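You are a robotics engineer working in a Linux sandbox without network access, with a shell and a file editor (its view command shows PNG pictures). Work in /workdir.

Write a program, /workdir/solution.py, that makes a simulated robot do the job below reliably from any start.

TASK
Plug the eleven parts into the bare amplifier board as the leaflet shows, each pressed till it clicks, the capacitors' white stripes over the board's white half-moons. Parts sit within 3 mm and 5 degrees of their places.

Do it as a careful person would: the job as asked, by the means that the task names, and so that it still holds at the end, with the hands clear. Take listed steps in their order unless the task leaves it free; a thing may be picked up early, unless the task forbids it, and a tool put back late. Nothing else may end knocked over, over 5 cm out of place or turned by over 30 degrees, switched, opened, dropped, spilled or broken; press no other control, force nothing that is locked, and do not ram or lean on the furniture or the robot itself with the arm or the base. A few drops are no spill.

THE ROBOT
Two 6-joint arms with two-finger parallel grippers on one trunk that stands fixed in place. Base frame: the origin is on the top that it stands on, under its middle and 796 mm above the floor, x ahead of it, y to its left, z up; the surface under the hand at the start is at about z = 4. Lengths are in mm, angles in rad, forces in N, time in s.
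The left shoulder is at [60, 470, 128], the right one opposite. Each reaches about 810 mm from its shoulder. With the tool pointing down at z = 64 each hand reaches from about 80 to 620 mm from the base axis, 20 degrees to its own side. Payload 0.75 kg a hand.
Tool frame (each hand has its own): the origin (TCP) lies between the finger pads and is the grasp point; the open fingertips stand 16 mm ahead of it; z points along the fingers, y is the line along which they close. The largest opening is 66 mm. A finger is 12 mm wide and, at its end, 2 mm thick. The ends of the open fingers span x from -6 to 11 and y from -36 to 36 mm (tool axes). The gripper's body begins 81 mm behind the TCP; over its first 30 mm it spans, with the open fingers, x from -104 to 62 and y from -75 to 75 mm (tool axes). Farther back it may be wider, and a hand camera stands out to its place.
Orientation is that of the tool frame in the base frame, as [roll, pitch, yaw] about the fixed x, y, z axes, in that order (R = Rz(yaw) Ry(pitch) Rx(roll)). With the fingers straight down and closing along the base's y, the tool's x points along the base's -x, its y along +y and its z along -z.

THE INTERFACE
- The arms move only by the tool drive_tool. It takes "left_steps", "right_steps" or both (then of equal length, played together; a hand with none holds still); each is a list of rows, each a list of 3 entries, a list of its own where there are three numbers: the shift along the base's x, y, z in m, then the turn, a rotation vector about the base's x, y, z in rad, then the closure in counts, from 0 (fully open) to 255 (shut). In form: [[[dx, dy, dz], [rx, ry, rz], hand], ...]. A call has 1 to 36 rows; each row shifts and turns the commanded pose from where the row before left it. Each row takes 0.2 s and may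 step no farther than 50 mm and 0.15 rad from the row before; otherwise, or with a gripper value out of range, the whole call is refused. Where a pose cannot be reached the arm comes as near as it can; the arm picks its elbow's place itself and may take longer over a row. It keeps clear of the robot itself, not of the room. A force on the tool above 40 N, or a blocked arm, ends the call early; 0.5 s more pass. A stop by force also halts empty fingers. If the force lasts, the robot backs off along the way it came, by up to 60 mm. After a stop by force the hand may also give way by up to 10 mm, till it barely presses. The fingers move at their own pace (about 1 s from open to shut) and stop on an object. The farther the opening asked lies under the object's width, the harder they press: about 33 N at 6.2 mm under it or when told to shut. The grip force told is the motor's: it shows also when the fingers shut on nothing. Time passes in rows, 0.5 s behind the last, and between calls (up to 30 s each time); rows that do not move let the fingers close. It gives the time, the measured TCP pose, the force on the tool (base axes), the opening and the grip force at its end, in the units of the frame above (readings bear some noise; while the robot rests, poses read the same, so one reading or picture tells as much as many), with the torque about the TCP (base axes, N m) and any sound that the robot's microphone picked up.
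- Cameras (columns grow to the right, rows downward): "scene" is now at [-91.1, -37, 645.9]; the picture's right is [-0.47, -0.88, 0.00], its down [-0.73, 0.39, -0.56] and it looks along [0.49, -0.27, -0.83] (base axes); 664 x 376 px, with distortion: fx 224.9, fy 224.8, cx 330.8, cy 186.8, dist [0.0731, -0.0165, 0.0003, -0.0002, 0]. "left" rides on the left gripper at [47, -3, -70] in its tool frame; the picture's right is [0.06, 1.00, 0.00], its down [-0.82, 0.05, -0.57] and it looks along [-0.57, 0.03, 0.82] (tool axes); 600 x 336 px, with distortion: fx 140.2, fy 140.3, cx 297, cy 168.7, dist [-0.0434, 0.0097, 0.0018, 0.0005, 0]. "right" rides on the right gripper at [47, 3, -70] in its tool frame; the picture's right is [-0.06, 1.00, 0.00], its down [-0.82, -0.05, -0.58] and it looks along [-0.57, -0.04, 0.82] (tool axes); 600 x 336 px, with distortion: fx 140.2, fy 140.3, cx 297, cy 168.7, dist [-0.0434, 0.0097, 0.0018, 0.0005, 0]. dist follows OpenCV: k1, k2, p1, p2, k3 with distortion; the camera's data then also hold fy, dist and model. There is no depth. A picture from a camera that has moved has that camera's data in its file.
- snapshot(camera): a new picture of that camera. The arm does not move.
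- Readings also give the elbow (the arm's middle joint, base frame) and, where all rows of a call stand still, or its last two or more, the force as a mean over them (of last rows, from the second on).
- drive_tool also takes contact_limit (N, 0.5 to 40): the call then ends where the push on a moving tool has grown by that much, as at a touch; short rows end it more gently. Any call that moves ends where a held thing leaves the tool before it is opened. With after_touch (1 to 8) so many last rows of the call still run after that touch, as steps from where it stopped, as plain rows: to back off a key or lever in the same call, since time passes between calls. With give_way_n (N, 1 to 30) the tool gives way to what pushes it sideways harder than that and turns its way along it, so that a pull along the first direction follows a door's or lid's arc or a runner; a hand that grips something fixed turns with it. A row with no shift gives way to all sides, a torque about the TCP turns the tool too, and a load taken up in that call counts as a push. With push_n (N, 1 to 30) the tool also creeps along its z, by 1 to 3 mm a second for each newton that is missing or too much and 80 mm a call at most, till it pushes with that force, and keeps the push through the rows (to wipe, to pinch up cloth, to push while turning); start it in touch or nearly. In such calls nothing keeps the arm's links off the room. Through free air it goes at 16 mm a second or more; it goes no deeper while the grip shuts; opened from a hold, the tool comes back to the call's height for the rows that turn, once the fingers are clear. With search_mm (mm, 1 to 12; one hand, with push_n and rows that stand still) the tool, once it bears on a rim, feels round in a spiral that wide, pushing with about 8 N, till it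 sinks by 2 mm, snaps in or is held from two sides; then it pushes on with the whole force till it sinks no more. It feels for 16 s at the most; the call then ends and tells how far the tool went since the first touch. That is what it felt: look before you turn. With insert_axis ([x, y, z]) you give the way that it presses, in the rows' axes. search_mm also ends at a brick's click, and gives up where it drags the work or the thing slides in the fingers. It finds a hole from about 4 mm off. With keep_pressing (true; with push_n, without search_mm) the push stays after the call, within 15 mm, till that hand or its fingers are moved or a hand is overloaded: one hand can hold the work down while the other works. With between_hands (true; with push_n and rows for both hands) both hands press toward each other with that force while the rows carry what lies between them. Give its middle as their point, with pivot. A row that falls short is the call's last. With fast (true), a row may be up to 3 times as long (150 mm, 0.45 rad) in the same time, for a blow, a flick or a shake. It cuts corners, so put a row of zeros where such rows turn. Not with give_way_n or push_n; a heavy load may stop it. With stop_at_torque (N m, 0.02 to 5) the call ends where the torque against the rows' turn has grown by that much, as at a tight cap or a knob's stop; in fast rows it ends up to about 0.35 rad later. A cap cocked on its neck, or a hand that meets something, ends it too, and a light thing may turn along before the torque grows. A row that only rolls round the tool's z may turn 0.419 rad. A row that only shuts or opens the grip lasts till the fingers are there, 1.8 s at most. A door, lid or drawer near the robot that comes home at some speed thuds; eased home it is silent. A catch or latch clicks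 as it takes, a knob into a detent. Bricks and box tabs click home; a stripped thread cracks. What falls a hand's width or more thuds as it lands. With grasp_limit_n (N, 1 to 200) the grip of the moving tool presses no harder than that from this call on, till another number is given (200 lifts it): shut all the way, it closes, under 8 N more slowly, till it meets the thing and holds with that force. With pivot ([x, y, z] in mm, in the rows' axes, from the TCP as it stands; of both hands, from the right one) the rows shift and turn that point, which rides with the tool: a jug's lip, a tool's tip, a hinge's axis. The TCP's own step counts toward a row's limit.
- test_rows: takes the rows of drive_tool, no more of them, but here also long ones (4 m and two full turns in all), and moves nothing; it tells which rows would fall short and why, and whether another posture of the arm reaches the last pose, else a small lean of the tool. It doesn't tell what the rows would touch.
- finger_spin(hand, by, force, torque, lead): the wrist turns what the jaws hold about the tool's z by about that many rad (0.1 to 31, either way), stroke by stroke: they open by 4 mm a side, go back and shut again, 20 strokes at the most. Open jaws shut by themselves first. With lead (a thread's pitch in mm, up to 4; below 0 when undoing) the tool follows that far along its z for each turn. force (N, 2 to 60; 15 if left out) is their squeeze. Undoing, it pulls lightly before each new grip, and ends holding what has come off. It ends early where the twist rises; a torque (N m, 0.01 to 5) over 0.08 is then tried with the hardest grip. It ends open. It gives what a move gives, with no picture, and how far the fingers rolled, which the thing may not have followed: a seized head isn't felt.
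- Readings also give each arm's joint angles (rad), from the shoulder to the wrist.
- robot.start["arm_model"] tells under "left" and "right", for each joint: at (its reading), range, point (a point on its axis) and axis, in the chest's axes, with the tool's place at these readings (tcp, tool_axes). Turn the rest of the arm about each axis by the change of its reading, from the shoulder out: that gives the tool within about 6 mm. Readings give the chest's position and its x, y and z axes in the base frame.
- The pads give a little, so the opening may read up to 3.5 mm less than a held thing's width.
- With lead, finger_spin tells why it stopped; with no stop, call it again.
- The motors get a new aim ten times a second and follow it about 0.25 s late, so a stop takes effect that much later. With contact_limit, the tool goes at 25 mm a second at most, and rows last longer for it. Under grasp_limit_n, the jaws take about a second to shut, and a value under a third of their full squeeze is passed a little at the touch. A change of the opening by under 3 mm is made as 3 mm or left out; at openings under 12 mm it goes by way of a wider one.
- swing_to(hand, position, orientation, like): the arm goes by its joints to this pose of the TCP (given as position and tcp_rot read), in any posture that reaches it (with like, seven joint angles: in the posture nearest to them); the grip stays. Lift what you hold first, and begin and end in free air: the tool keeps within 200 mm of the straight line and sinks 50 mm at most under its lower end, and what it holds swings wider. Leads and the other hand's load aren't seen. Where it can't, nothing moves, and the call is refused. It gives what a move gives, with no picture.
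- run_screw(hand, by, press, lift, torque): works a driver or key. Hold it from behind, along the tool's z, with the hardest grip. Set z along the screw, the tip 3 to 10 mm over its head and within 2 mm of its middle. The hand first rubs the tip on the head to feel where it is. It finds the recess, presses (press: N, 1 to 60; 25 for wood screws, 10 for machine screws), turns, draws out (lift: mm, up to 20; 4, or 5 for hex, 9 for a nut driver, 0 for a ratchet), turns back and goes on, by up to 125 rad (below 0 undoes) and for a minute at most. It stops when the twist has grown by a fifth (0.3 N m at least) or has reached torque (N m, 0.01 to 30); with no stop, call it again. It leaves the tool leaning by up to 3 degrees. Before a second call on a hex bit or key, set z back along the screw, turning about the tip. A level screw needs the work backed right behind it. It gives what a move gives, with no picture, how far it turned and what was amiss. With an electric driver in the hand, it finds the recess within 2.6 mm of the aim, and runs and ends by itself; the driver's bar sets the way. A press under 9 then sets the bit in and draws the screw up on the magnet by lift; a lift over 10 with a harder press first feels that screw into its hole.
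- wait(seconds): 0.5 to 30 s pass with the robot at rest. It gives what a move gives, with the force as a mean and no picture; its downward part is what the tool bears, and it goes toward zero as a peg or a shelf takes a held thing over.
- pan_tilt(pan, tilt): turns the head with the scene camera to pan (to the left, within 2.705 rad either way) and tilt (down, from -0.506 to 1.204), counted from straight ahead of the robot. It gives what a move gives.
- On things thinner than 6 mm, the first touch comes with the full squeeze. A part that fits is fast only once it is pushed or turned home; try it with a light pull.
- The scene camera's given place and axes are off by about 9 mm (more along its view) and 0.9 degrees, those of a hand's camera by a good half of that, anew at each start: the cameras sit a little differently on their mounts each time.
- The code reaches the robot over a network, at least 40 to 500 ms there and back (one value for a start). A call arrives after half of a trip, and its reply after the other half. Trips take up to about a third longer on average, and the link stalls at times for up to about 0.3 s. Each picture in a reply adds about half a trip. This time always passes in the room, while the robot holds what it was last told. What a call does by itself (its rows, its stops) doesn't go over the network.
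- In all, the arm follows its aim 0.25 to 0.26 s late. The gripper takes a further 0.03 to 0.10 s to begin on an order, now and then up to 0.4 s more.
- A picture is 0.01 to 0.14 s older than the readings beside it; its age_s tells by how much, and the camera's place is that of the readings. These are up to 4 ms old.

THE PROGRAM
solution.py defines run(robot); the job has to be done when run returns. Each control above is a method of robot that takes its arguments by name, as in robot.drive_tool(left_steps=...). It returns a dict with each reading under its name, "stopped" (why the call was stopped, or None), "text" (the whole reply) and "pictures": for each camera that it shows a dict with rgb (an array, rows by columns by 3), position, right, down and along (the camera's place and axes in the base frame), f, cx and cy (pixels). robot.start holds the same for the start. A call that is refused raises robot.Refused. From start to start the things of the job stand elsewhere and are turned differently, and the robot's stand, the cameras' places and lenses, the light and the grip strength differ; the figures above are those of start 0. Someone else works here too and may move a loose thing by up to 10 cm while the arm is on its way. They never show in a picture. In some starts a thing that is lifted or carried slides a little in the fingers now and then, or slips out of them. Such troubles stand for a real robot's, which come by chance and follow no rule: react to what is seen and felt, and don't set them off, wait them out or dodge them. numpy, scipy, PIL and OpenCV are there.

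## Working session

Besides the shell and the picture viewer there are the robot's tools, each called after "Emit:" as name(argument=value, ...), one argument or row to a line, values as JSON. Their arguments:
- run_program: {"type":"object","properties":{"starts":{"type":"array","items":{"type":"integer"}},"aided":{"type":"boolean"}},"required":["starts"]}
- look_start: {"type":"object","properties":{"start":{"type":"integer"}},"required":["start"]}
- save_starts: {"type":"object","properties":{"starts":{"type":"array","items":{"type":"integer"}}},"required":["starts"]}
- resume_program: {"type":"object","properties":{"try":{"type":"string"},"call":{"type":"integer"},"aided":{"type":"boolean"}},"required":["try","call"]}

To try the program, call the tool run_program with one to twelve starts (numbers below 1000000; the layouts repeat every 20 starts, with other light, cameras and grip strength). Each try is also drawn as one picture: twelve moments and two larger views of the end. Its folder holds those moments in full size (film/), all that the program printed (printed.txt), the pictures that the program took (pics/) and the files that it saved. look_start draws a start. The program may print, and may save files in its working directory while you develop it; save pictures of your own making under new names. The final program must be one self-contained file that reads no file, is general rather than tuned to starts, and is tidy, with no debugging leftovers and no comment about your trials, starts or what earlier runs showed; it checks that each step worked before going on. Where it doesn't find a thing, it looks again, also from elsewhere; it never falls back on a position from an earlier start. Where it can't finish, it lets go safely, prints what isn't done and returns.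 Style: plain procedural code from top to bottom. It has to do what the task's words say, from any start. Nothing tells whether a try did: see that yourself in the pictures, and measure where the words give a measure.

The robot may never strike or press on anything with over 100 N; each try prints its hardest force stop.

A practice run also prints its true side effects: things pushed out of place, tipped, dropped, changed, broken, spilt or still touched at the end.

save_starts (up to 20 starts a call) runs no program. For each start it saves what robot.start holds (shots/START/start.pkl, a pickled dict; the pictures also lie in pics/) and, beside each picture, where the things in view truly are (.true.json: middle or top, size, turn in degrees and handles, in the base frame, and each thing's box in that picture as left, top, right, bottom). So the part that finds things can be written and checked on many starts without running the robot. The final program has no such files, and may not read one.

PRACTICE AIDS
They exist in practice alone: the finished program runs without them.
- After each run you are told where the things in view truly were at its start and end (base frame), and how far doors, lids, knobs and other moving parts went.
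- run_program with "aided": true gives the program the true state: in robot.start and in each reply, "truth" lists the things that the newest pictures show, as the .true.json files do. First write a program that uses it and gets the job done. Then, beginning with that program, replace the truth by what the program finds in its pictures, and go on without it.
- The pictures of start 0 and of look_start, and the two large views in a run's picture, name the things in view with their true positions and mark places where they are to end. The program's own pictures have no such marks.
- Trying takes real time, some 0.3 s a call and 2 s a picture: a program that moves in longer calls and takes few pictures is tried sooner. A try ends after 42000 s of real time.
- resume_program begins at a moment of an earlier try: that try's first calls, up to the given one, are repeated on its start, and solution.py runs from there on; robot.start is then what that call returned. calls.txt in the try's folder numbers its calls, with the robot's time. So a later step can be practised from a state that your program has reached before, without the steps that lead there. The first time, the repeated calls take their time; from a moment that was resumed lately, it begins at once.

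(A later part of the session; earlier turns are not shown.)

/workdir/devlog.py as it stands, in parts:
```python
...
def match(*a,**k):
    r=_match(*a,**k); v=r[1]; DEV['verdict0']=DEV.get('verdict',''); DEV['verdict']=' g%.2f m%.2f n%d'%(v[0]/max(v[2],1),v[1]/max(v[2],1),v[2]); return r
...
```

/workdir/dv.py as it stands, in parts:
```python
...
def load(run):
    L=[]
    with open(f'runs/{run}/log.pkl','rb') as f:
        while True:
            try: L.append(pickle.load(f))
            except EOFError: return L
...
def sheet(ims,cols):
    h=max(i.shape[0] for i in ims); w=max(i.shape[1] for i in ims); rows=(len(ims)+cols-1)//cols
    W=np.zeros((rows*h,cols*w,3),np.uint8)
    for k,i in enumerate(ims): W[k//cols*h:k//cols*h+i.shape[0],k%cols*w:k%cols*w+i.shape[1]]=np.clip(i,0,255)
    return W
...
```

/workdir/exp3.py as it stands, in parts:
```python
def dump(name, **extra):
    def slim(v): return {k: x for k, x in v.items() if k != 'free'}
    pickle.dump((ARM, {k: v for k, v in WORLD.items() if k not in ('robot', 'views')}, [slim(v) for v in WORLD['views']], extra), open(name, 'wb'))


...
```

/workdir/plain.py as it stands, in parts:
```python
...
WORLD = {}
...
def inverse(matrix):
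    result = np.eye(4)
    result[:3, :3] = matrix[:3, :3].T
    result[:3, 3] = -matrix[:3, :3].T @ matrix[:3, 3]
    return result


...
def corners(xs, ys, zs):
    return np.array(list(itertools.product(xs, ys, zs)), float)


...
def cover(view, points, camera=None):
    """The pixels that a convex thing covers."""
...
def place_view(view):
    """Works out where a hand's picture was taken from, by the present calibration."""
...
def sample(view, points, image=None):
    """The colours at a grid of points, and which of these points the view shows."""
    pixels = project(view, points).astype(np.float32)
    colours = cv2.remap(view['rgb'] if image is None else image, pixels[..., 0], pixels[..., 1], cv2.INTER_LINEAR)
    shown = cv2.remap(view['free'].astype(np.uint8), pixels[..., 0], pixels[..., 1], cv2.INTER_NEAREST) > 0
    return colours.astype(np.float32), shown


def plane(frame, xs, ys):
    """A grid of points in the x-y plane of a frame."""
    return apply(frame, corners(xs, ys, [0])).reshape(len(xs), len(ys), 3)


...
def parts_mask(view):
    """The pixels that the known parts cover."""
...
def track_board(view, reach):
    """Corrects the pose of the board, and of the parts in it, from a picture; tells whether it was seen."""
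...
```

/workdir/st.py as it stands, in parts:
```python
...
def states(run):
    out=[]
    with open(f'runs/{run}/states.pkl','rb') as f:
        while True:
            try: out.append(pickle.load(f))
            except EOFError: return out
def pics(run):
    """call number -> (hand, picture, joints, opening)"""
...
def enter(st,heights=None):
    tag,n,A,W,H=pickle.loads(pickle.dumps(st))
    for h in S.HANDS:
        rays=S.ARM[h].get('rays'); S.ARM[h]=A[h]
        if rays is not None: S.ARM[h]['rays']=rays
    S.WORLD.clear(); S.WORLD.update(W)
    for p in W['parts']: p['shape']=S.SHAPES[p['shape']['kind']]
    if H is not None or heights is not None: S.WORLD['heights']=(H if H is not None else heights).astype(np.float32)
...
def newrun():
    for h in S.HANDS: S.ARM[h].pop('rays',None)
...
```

```bash
cd /workdir && cat src/40_shapes.py; for s in 72 62 77 68 73 61 65 60 67 63; do echo -n "$s: "; awk '/> pick/{split($5,a,"@"); k=a[1]; az=$0; sub(/.*\//,"",az); split(az,b," ")} /track_board view (3|12) = False/{printf "%s(%s) ",k,b[1]}' runs/012_start$s/trace.txt; echo; done
```

```text
# ---------------------------------------------------------------- the shapes of the parts

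# Colour against white paper, and the least and most light that a face of it may catch.
MATERIALS = {'green': ((0.29, 0.67, 0.33), 0.38, 1.4), 'orange': ((0.99, 0.52, 0.22), 0.4, 1.35),
             'red': ((0.76, 0.25, 0.25), 0.38, 1.45), 'blue': ((0.22, 0.34, 0.68), 0.38, 1.35),
             'yellow': ((0.97, 0.79, 0.18), 0.35, 1.35), 'copper': ((0.6, 0.28, 0.07), 0.5, 1.5),
             'black': ((0.22, 0.21, 0.2), 0.3, 1.5), 'white': ((1.0, 0.98, 0.94), 0.48, 1.35),
             'metal': ((0.85, 0.85, 0.78), 0.42, 1.6), 'pink': ((1.0, 0.7, 0.75), 0.35, 1.35)}
PIN_LENGTH = 6.0


def prism(material, outline, bottom, top):
    """An upright convex solid: its corners, and its faces as rows of outward normal and distance."""
    outline = np.array(outline, float)
    edges = np.roll(outline, -1, 0) - outline
    normals = edges[:, ::-1] * [1, -1] / np.linalg.norm(edges, axis=1)[:, None]
    sides = np.c_[normals, np.zeros(len(outline)), (normals * outline).sum(1)]
    return {'material': material, 'faces': np.r_[sides, [[0, 0, 1, top], [0, 0, -1, -bottom]]],
            'corners': np.array([(x, y, z) for x, y in outline for z in (bottom, top)])}


def block(material, depth, width, bottom, top, x=0.0, y=0.0):
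    return prism(material, np.array([(1, 1), (-1, 1), (-1, -1), (1, -1)]) * (depth / 2, width / 2) + (x, y), bottom, top)


def arc(radius, degrees):
    return radius * np.c_[np.cos(np.radians(degrees)), np.sin(np.radians(degrees))]


def rod(material, diameter, bottom, top, y=0.0, sides=16):
    return prism(material, arc(diameter / 2 * (1 + 3.3 / sides**2), np.arange(sides) * 360 / sides) + (0, y), bottom, top)


def can(material, diameter, height):
    stripe = np.r_[[(0, 0)], arc(diameter / 2 + 0.5, np.linspace(-143.5, -36.5, 8))]
    return [rod(material, diameter, 0, height), prism('white', stripe, 3.4, height + 0.1),
            rod('metal', diameter * 0.67, height - 1, height + 0.2, sides=12)]


def shape(kind, size, key, solids):
    """A part's frame lies in the middle of its underside, with the pins along y, as on the board."""
    spacing = next(site[3] for site in SITES if site[0] == kind)
    pins = [rod('metal', 1.8, -PIN_LENGTH, 0, y, 5) for y in (-spacing / 2, spacing / 2)]
    points = np.concatenate([solid['corners'] for solid in solids])
    body = points[ConvexHull(points).vertices]
    tips = np.array([(0, y, -PIN_LENGTH) for y in (-spacing / 2, spacing / 2)])
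    return {'kind': kind, 'size': np.array(size, float), 'key': key, 'solids': solids + pins, 'body': body, 'tips': tips,
            'hull': np.r_[body, tips], 'middle': np.array([0, 0, size[2] / 2]), 'round': size[0] == size[1],
            'turns': (0,) if kind in STRIPED else (0, 180)}


SHAPES = {part['kind']: part for part in (
    shape('terminal', (12, 24, 16), 'green',
          [block('green', 12, 24, 0, 16)] + [block('black', 12.2, 5.8, 3.2, 7.5, 0, y) for y in (-6, 6)]
          + [rod('metal', 7.2, 15, 17, y, 8) for y in (-6, 6)]),
    shape('relay', (15.5, 19, 18), 'orange', [block('orange', 15.5, 19, 0, 18.1), block('white', 8.5, 12.5, 17, 18.3)]),
    shape('film capacitor', (12, 23, 19), 'red', [block('red', 12, 23, 0, 19)]),
    shape('choke', (16, 16, 19), 'copper',
          [rod('black', 15.6, 0, 2.6), rod('copper', 15, 2.6, 15.6), rod('black', 15.6, 15.6, 19)]),
    shape('blue capacitor', (13, 13, 22), 'blue', can('blue', 13.1, 21.7)),
    shape('tall capacitor', (18, 18, 31), 'black', can('black', 17.7, 31)),
    shape('cooler', (22, 17, 28), 'metal', [block('black', 20.4, 16, 0, 27), block('white', 20.4, 3.4, 0, 28)]
          + [block('white', 1.6, 17, 0, 28, x) for x in np.linspace(-10.2, 10.2, 6)]),
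    shape('transformer', (24, 30, 24), 'yellow',
          [block('black', 24.3, 27.5, 0, 4), block('black', 12.6, 29.6, 1, 23.4), block('yellow', 8.7, 30, 7.6, 23.6),
           block('yellow', 24, 20, 3, 21.4)]))}

# A stand's frame lies in the middle of its top. Its two slots run along y.
SLOTS = (-30, 30)
STAND_SIZE = (58, 75)
STANDS = {colour: {'middle': np.zeros(3), 'hull': corners((-58, 58), (-75, 75), (-12, 0)),
                   'solids': [block(colour, depth, 150, -12, 0, x) for depth, x in ((26, -45), (56, 0), (26, 45))]
                   + [block('black', 4, 150, -12, -0.1, x) for x in SLOTS]} for colour in ('pink', 'white')}
HOLDER = {'hull': corners((-61, 61), (-96, 96), (-21, 0)), 'solids': [block('black', 122, 192, -21, 0)]}


# ---------------------------------------------------------------- matching shapes to pictures

def patch(view, point, radius, others=(), shade=1.0):
    """A small, undistorted and white-balanced picture round a point, with the nearness of the other things in it."""
    sight = apply(inverse(view['camera']), point)
    distance = np.linalg.norm(sight)
    if sight[2] < 0.35 * distance or distance < radius + 15:
        return None
    axis = np.cross((0, 0, 1), sight / distance)
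    camera = view['camera'] @ pose(turn=axis / np.sinc(np.arccos(sight[2] / distance) / np.pi)) @ turn('z', 20)
    pitch = max(sight[2] / distance / view['f'], radius / distance / 60)
    half = int(radius / np.sqrt(distance**2 - radius**2) / pitch) + 6
    steps = np.arange(-half, half + 1) * pitch
    colours, shown = sample(view, plane(camera @ shift(z=1), steps, steps).swapaxes(0, 1))
    piece = {'camera': camera, 'pitch': pitch, 'colours': colours / view['white'], 'shown': shown, 'shade': shade,
             'steps': ((np.arange(4 * half + 2) - 2 * half - 0.5) * pitch / 2).astype(np.float32)}
    piece['others'] = np.zeros((4 * half + 2,) * 2, np.float32)
    for other in others:
        np.maximum(piece['others'], cast(piece, other['shape'], other['pose'])[0], out=piece['others'])
    return piece


def cast(piece, form, placed):
    """Draws a shape at twice a patch's resolution: the inverse depth, and the number of the face seen (0 for none)."""
    steps, local = piece['steps'], inverse(piece['camera']) @ placed
    nearness, labels = np.zeros((len(steps),) * 2, np.float32), np.zeros((len(steps),) * 2, np.intp)
    first = 1
    for solid in form['solids']:
        numbers = first + np.arange(len(solid['faces']))
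        first += len(numbers)
        points = apply(local, solid['corners'])
        flat = points[:, :2] / np.maximum(points[:, 2:], 1e-3)
        (left, top), (right, bottom) = np.searchsorted(steps, [flat.min(0), flat.max(0)])
        if left == right or top == bottom:
            continue
        normals = solid['faces'][:, :3] @ local[:3, :3].T
        distances = solid['faces'][:, 3] + normals @ local[:3, 3]
        a, b, c = (normals / distances[:, None]).astype(np.float32).T[:, :, None, None]
        planes = a * steps[left:right] + (b * steps[top:bottom, None] + c)
        front = planes[distances < 0]
        if len(front):
            near, window = front.min(0), np.s_[top:bottom, left:right]
            hit = (near > planes[distances > 0].max(0)) & (near > nearness[window])
            nearness[window][hit] = near[hit]
            labels[window][hit] = numbers[distances < 0][front[:, hit].argmin(0)]
    return nearness, labels


def palette(form):
    """The colour and the limits of light for each face number of a shape."""
    if 'palette' not in form:
        rows = [MATERIALS[solid['material']] for solid in form['solids'] for _ in solid['faces']]
        form['palette'] = [np.array(column, np.float32) for column in zip(MATERIALS['black'], *rows)]
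    return form['palette']


def compare(piece, form, placed, blur=0.0):
    """How well a placed shape explains a patch: its gain over the bare background, the misfit and the pixels covered.

    Also gives the normal equations for a small move of the shape (about its middle) and a shift of the picture.
    """
    def soften(image, width=np.hypot(0.8, blur)):
        return cv2.GaussianBlur(image, (0, 0), width)

    def shrink(image):
        return soften(cv2.resize(image, piece['shown'].shape, interpolation=cv2.INTER_AREA))

    nearness, labels = cast(piece, form, placed)
    solid = (labels > 0).astype(np.float32)
    covered = shrink(solid)
    hidden = (piece['others'] * 0.99 > nearness) & (labels > 0)
    usable = piece['shown'] & (shrink(hidden.astype(np.float32)) < 0.1) & (covered > 0.01)
    if usable.sum() < 20:
        return np.zeros(3), np.zeros((9, 9))
    seen = soften(piece['colours'], blur) if blur else piece['colours']
    outside = ((covered < 0.03) & piece['shown']).astype(np.float32)
    spread = sum(soften(np.dstack([seen * outside[..., None], outside]), width) * weight
                 for width, weight in ((1.2, 1), (3.5, 0.01)))
    behind = (spread[..., :3] + 1e-6 * seen[outside > 0].sum(0) / (outside.sum() + 1)) / (spread[..., 3:] + 1e-6)
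    base, dimmest, brightest = palette(form)
    counted = np.where(usable.repeat(2, 0).repeat(2, 1), labels, 0).ravel()
    counts = np.bincount(counted, minlength=len(base))[:, None]
    colours, misfit = np.zeros(base.shape, np.float32), seen
    for _ in range(3):
        fine = misfit.repeat(2, 0).repeat(2, 1).reshape(-1, 3)
        colours += np.stack([np.bincount(counted, channel, len(base)) for channel in fine.T], 1) / np.maximum(counts, 1)
        lit = base * np.clip((colours * base).sum(1) / (base * base).sum(1), dimmest * piece['shade'], brightest)[:, None]
        allowed = 0.05 + 0.08 * lit.max(1)
        colours = lit + (colours - lit) / np.maximum(1, np.linalg.norm(colours - lit, axis=1) / allowed)[:, None]
        colours[0] = 0
        front = shrink(colours[labels])
        misfit = seen - front - (1 - covered[..., None]) * behind
    errors = (misfit[usable] ** 2).sum(1) / 0.1**2
    gain = np.log1p(((seen - behind)[usable] ** 2).sum(1) / 0.1**2) - np.log1p(errors)
    verdict = np.array([gain.sum(), np.log1p(errors) @ covered[usable], covered[usable].sum()])
    down, across = ((np.gradient(front, axis=axis) - np.gradient(covered, axis=axis)[..., None] * behind)[usable]
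                    for axis in (0, 1))
    rows, columns = (np.argwhere(usable).T - len(usable) // 2) * piece['pitch']
    depths = covered[usable] / shrink(nearness)[usable]
    rays = np.c_[columns, rows, np.ones(len(rows))]
    slopes = np.stack([across, down, -across * columns[:, None] - down * rows[:, None]], -1) @ piece['camera'][:3, :3].T
    slopes /= -(depths * piece['pitch'])[:, None, None]
    levers = apply(piece['camera'], rays * depths[:, None]) - apply(placed, form['middle'])
    terms = np.concatenate([slopes, np.cross(levers[:, None], slopes), -across[..., None], -down[..., None],
                            misfit[usable][..., None]], -1) / np.sqrt(1 + errors)[:, None, None] / (0.2 * (1 + blur))
    return verdict, terms.reshape(-1, 9).T @ terms.reshape(-1, 9)


def match(pieces, form, prior, spreads, blurs, start=None, slack=0.6):
    """Fits a shape's pose to patches, near a prior with these spreads (mm and rad, along the axes of the frame).

    Each picture may be off by some pixels of slack. Gives the pose, and the sums of what compare() tells.
    """
    placed, verdict = prior if start is None else start, np.zeros(3)
    cameras = [piece['camera'] for piece in pieces]
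    pieces, offsets = [dict(piece) for piece in pieces], np.zeros((len(pieces), 2))
    weights = 1 / np.r_[spreads, [slack] * offsets.size] ** 2
    for blur in blurs:
        middle = apply(placed, form['middle'])
        strayed = np.r_[middle - apply(prior, form['middle']), twist(placed @ inverse(prior))[3:], offsets.ravel()]
        normal, pull, verdict = np.diag(weights), -weights * strayed, np.zeros(3)
        for k, piece in enumerate(pieces):
            numbers, equations = compare(piece, form, placed, blur)
            unknowns = np.r_[0:6, 6 + 2 * k, 7 + 2 * k]
            normal[np.ix_(unknowns, unknowns)] += equations[:8, :8]
            pull[unknowns] += equations[:8, 8]
            verdict += numbers
        step = np.linalg.solve(normal, pull) * 1.2
        placed = shift(*middle) @ nudge(step) @ shift(*-middle) @ placed
        offsets += step[6:].reshape(-1, 2)
        for piece, camera, (across, down) in zip(pieces, cameras, offsets):
            piece['camera'] = camera @ pose(turn=np.array([down, -across, 0]) * piece['pitch'])
    return placed, verdict
72: choke(-22) choke(-22) blue(89) blue(89) trans(-90) 
62: choke(157) choke(157) blue(89) blue(89) trans(180) tall(-45) tall(-45) 
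77: termi(0) choke(157) blue(67) blue(67) tall(-45) tall(-45) 
68: relay(-90) choke(157) choke(157) trans(-90) trans(-90) tall(-90) 
73: choke(-22) blue(135) tall(-45) tall(-45) 
61: choke(157) choke(157) trans(180) 
65: choke(157) choke(157) tall(-112) tall(-112) tall(-112) tall(-112) 
60: relay(180) film(89) film(89) trans(180) 
67: choke(157) choke(157) blue(-84) tall(-90) tall(-90) tall(-90) tall(-90) 
63: choke(157) choke(157) trans(-90) trans(-90) 
```

```bash
cd /workdir && cat > b1.py <<'EOF'
# collect all track_board cases of run 012 into one pickle
from st import *
import re
cases=[]
for s in (72,62,77,68,73,61,65,60,67,63):
    run=f'012_start{s}'; P=pics(run); St=states(run)
    res={}
    for line in open(f'runs/{run}/trace.txt'):
        m=re.match(r'\s*(\d+) .*track_board view (\d+) = (\w+)',line)
        if m: res[int(m[1])]=(int(m[2]),m[3]=='True')
    for st in St:
        if st[0]=='track_board' and st[1] in P and st[1] in res and res[st[1]][0]<20:
            for h in st[2]: st[2][h].pop('rays',None)
            cases.append((s,st,P[st[1]],*res[st[1]]))
pickle.dump(cases,open('boards.pkl','wb')); print(len(cases),sum(c[4] for c in cases))
EOF
python3 b1.py; cat > b2.py <<'EOF'
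from st import *
cases=pickle.load(open('boards.pkl','rb')); out=[]; last=None
for s,st,p,reach,ok in cases:
    if ok or reach!=3: continue
    if s!=last: newrun()
    last=s; enter(st); v=S.place_view(dict(p)); usable=v['free']&~S.parts_mask(v); cam=S.inverse(S.WORLD['board'])@v['camera']
    m=S.cover(v,S.corners((-55,55),(-84,84),[0]),cam)&usable
    im=v['rgb'].copy(); im[~m]=im[~m]*.45+60
    im=im[:260,150:450]; cv2.putText(im,f'{s}:{st[1]}',(3,15),0,.5,(255,0,0),1); out.append(im)
cv2.imwrite('k4.png',sheet(out[:16],4)[...,::-1]); print(len(out))
EOF
python3 b2.py
```

```text
248 196
27
```

View /workdir/k4.png

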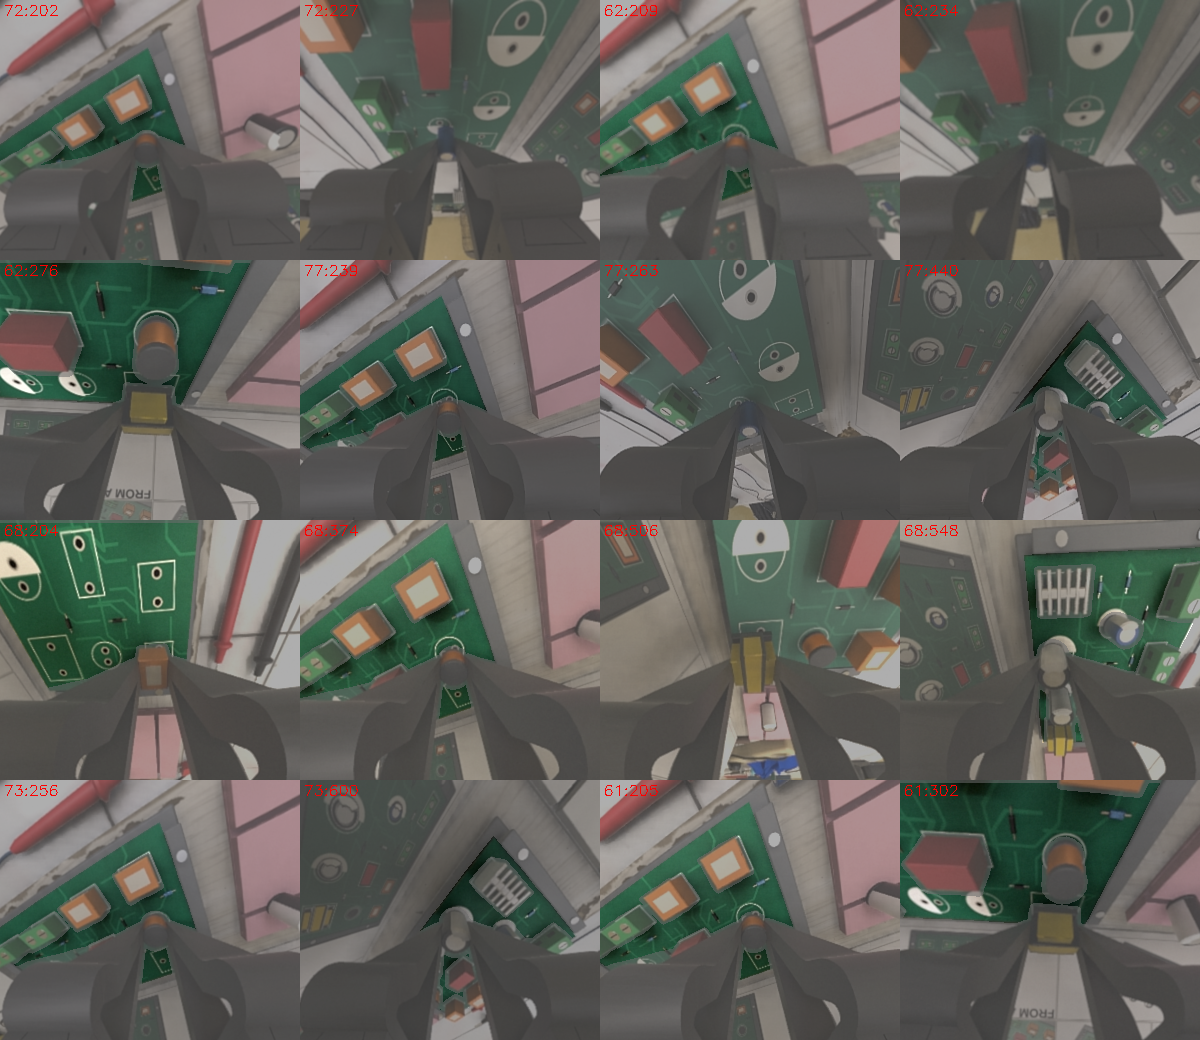

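```bash
cd /workdir && cp -r src src_013 && cat > b3.py <<'EOF'
from st import *
cases=pickle.load(open('boards.pkl','rb')); out=[]; last=None; prof={k:[] for k in range(4)}
ims=[]
for i,(s,st,p,reach,ok) in enumerate(cases):
    if not ok or i%3: continue
    if s!=last: newrun()
    last=s; enter(st); v=S.place_view(dict(p))
    if not S.track_board(v,reach): continue
    v2=dict(v,free=v['free']&~S.parts_mask(v))
    xs,ys=np.arange(-70,70.1,.25),np.arange(-104,104.1,.25)
    c,sh=S.sample(v2,S.plane(S.WORLD['board'],xs,ys)); c=c/v['white']
    if len(ims)<6 and i%9==0: ims.append(cv2.resize((c*sh[...,None]*300)[::-1,::-1],None,fx=.5,fy=.5))
    r=(c[...,1]-c[...,0])/(c[...,1]+c[...,0]+.1); r[~sh]=np.nan
    for k,(a,ax,t,e) in enumerate(((r[:,104*4-240:104*4+240],1,-xs,55),(r[:,104*4-240:104*4+240],1,xs,55),(r[280-160:280+160],0,-ys,84),(r[280-160:280+160],0,ys,84))):
        o=np.argsort(t); 
        if np.isfinite(np.take(a,np.flatnonzero(abs(t-e)<4),1-ax)).all(1-ax).sum()>60:
            m=np.nanmedian(a,ax)[o]; prof[k].append(np.interp(e+np.arange(-4,6.1,.5),t[o],m))
for k in prof:
    P=np.array(prof[k]); print(k,len(P),np.nanmedian(P,0)); lv=np.nanmedian(P[:,:4],1); e=[np.interp(-.5,-p[4:14]/l,np.arange(-2,3,.5)) for p,l in zip(P,lv)]; print('  edge',np.nanmedian(e).round(2),np.nanstd(e).round(2))
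cv2.imwrite('k4.png',sheet(ims,3)[...,::-1])
EOF
python3 b3.py 2>/dev/null
```

```text
0 42 [ 0.33  0.32  0.32  0.32  0.31  0.3   0.27  0.2   0.14  0.07  0.03  0.01  0.    0.    0.   -0.   -0.   -0.    0.    0.    0.  ]
  edge -0.28 0.29
1 60 [ 0.35  0.36  0.35  0.35  0.33  0.31  0.27  0.2   0.15  0.1   0.05  0.02  0.   -0.01 -0.01 -0.01 -0.02 -0.02 -0.02 -0.02 -0.02]
  edge -0.27 0.55
2 33 [0.35 0.35 0.35 0.35 0.33 0.31 0.28 0.24 0.18 0.13 0.07 0.04 0.02 0.01 0.01 0.01 0.01 0.01 0.01 0.01 0.01]
  edge 0.07 0.47
3 34 [0.37 0.37 0.37 0.36 0.34 0.33 0.31 0.29 0.27 0.23 0.18 0.14 0.08 0.05 0.03 0.02 0.02 0.01 0.01 0.01 0.01]
  edge 1.12 0.38
```

View /workdir/k4.png

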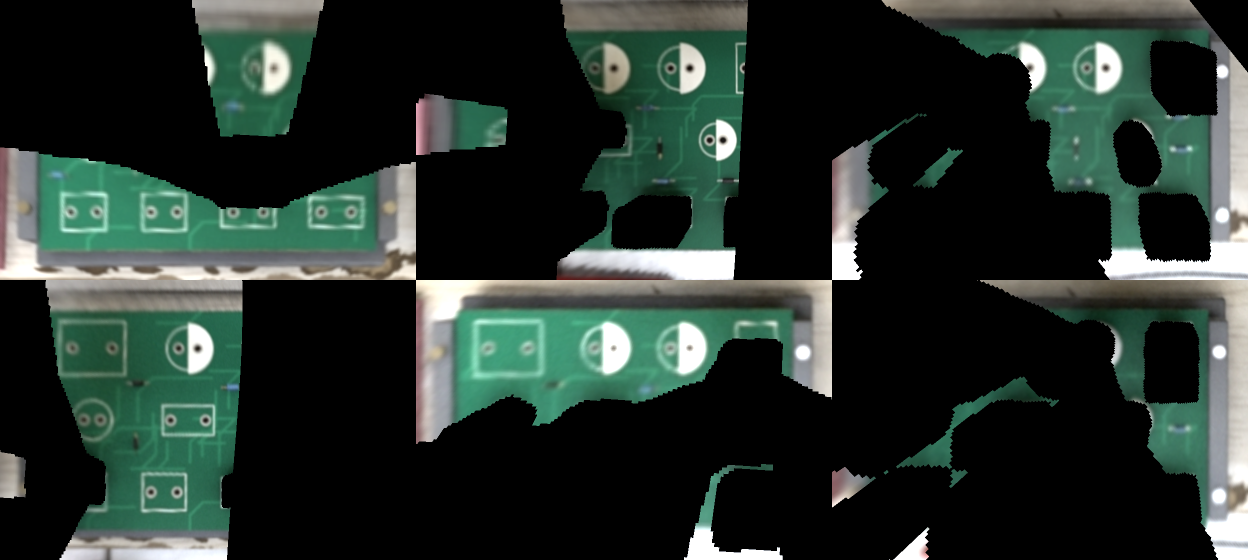

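```bash
cd /workdir && ls && wc -l src/*.py devlog.py
```

```text
b1.py
b2.py
b3.py
boards.pkl
brd.py
build.sh
c_009_start12.pkl
c_009_start22.pkl
c_011_start41.pkl
c_011_start42.pkl
c_011_start44.pkl
c_011_start46.pkl
c_011_start47.pkl
c_011_start52.pkl
crop.py
devlog.py
ds.py
dv.py
e1.py
e2.py
e3.py
e4.py
ed.py
exp1.py
exp2.py
exp3.py
exp4.py
exp5.py
exp_head.py
g1.py
g2.py
g3.py
g4.py
g5.py
g6.py
g7.pkl
g7.py
grips.pkl
holds.pkl
j1.py
j2.py
j3.py
j4.py
k1.png
k1.py
k2.py
k3.png
k3.py
k4.png
k4.py
kin.py
m1.py
m2.py
mover.py
o1.txt
o2.txt
obs.pkl
pics
pk.sh
plain.py
ps.sh
runs
shots
solution.py
src
src_011
src_012
src_013
src_old
st.py
start0
t1.py
t10.py
t11.py
t12.py
t13.py
t14.py
t15.py
t16.py
t17.py
t18.py
t19.py
t2.py
t20.py
t21.py
t22.py
t23.py
t24.py
t25.py
t26.py
t3.py
t4.py
t5.py
t6.py
t7.py
t8.py
t9.py
ts.pkl
tv.sh
tw.sh
v
w22.pkl
w24.pkl
w28.pkl
w31.pkl
w40.pkl
w43.pkl
   203 src/10_base.py
   228 src/20_move.py
   357 src/30_see.py
   211 src/40_shapes.py
   520 src/50_find.py
   164 src/60_plan.py
   327 src/65_handle.py
   131 src/70_main.py
   105 devlog.py
  2246 total
```

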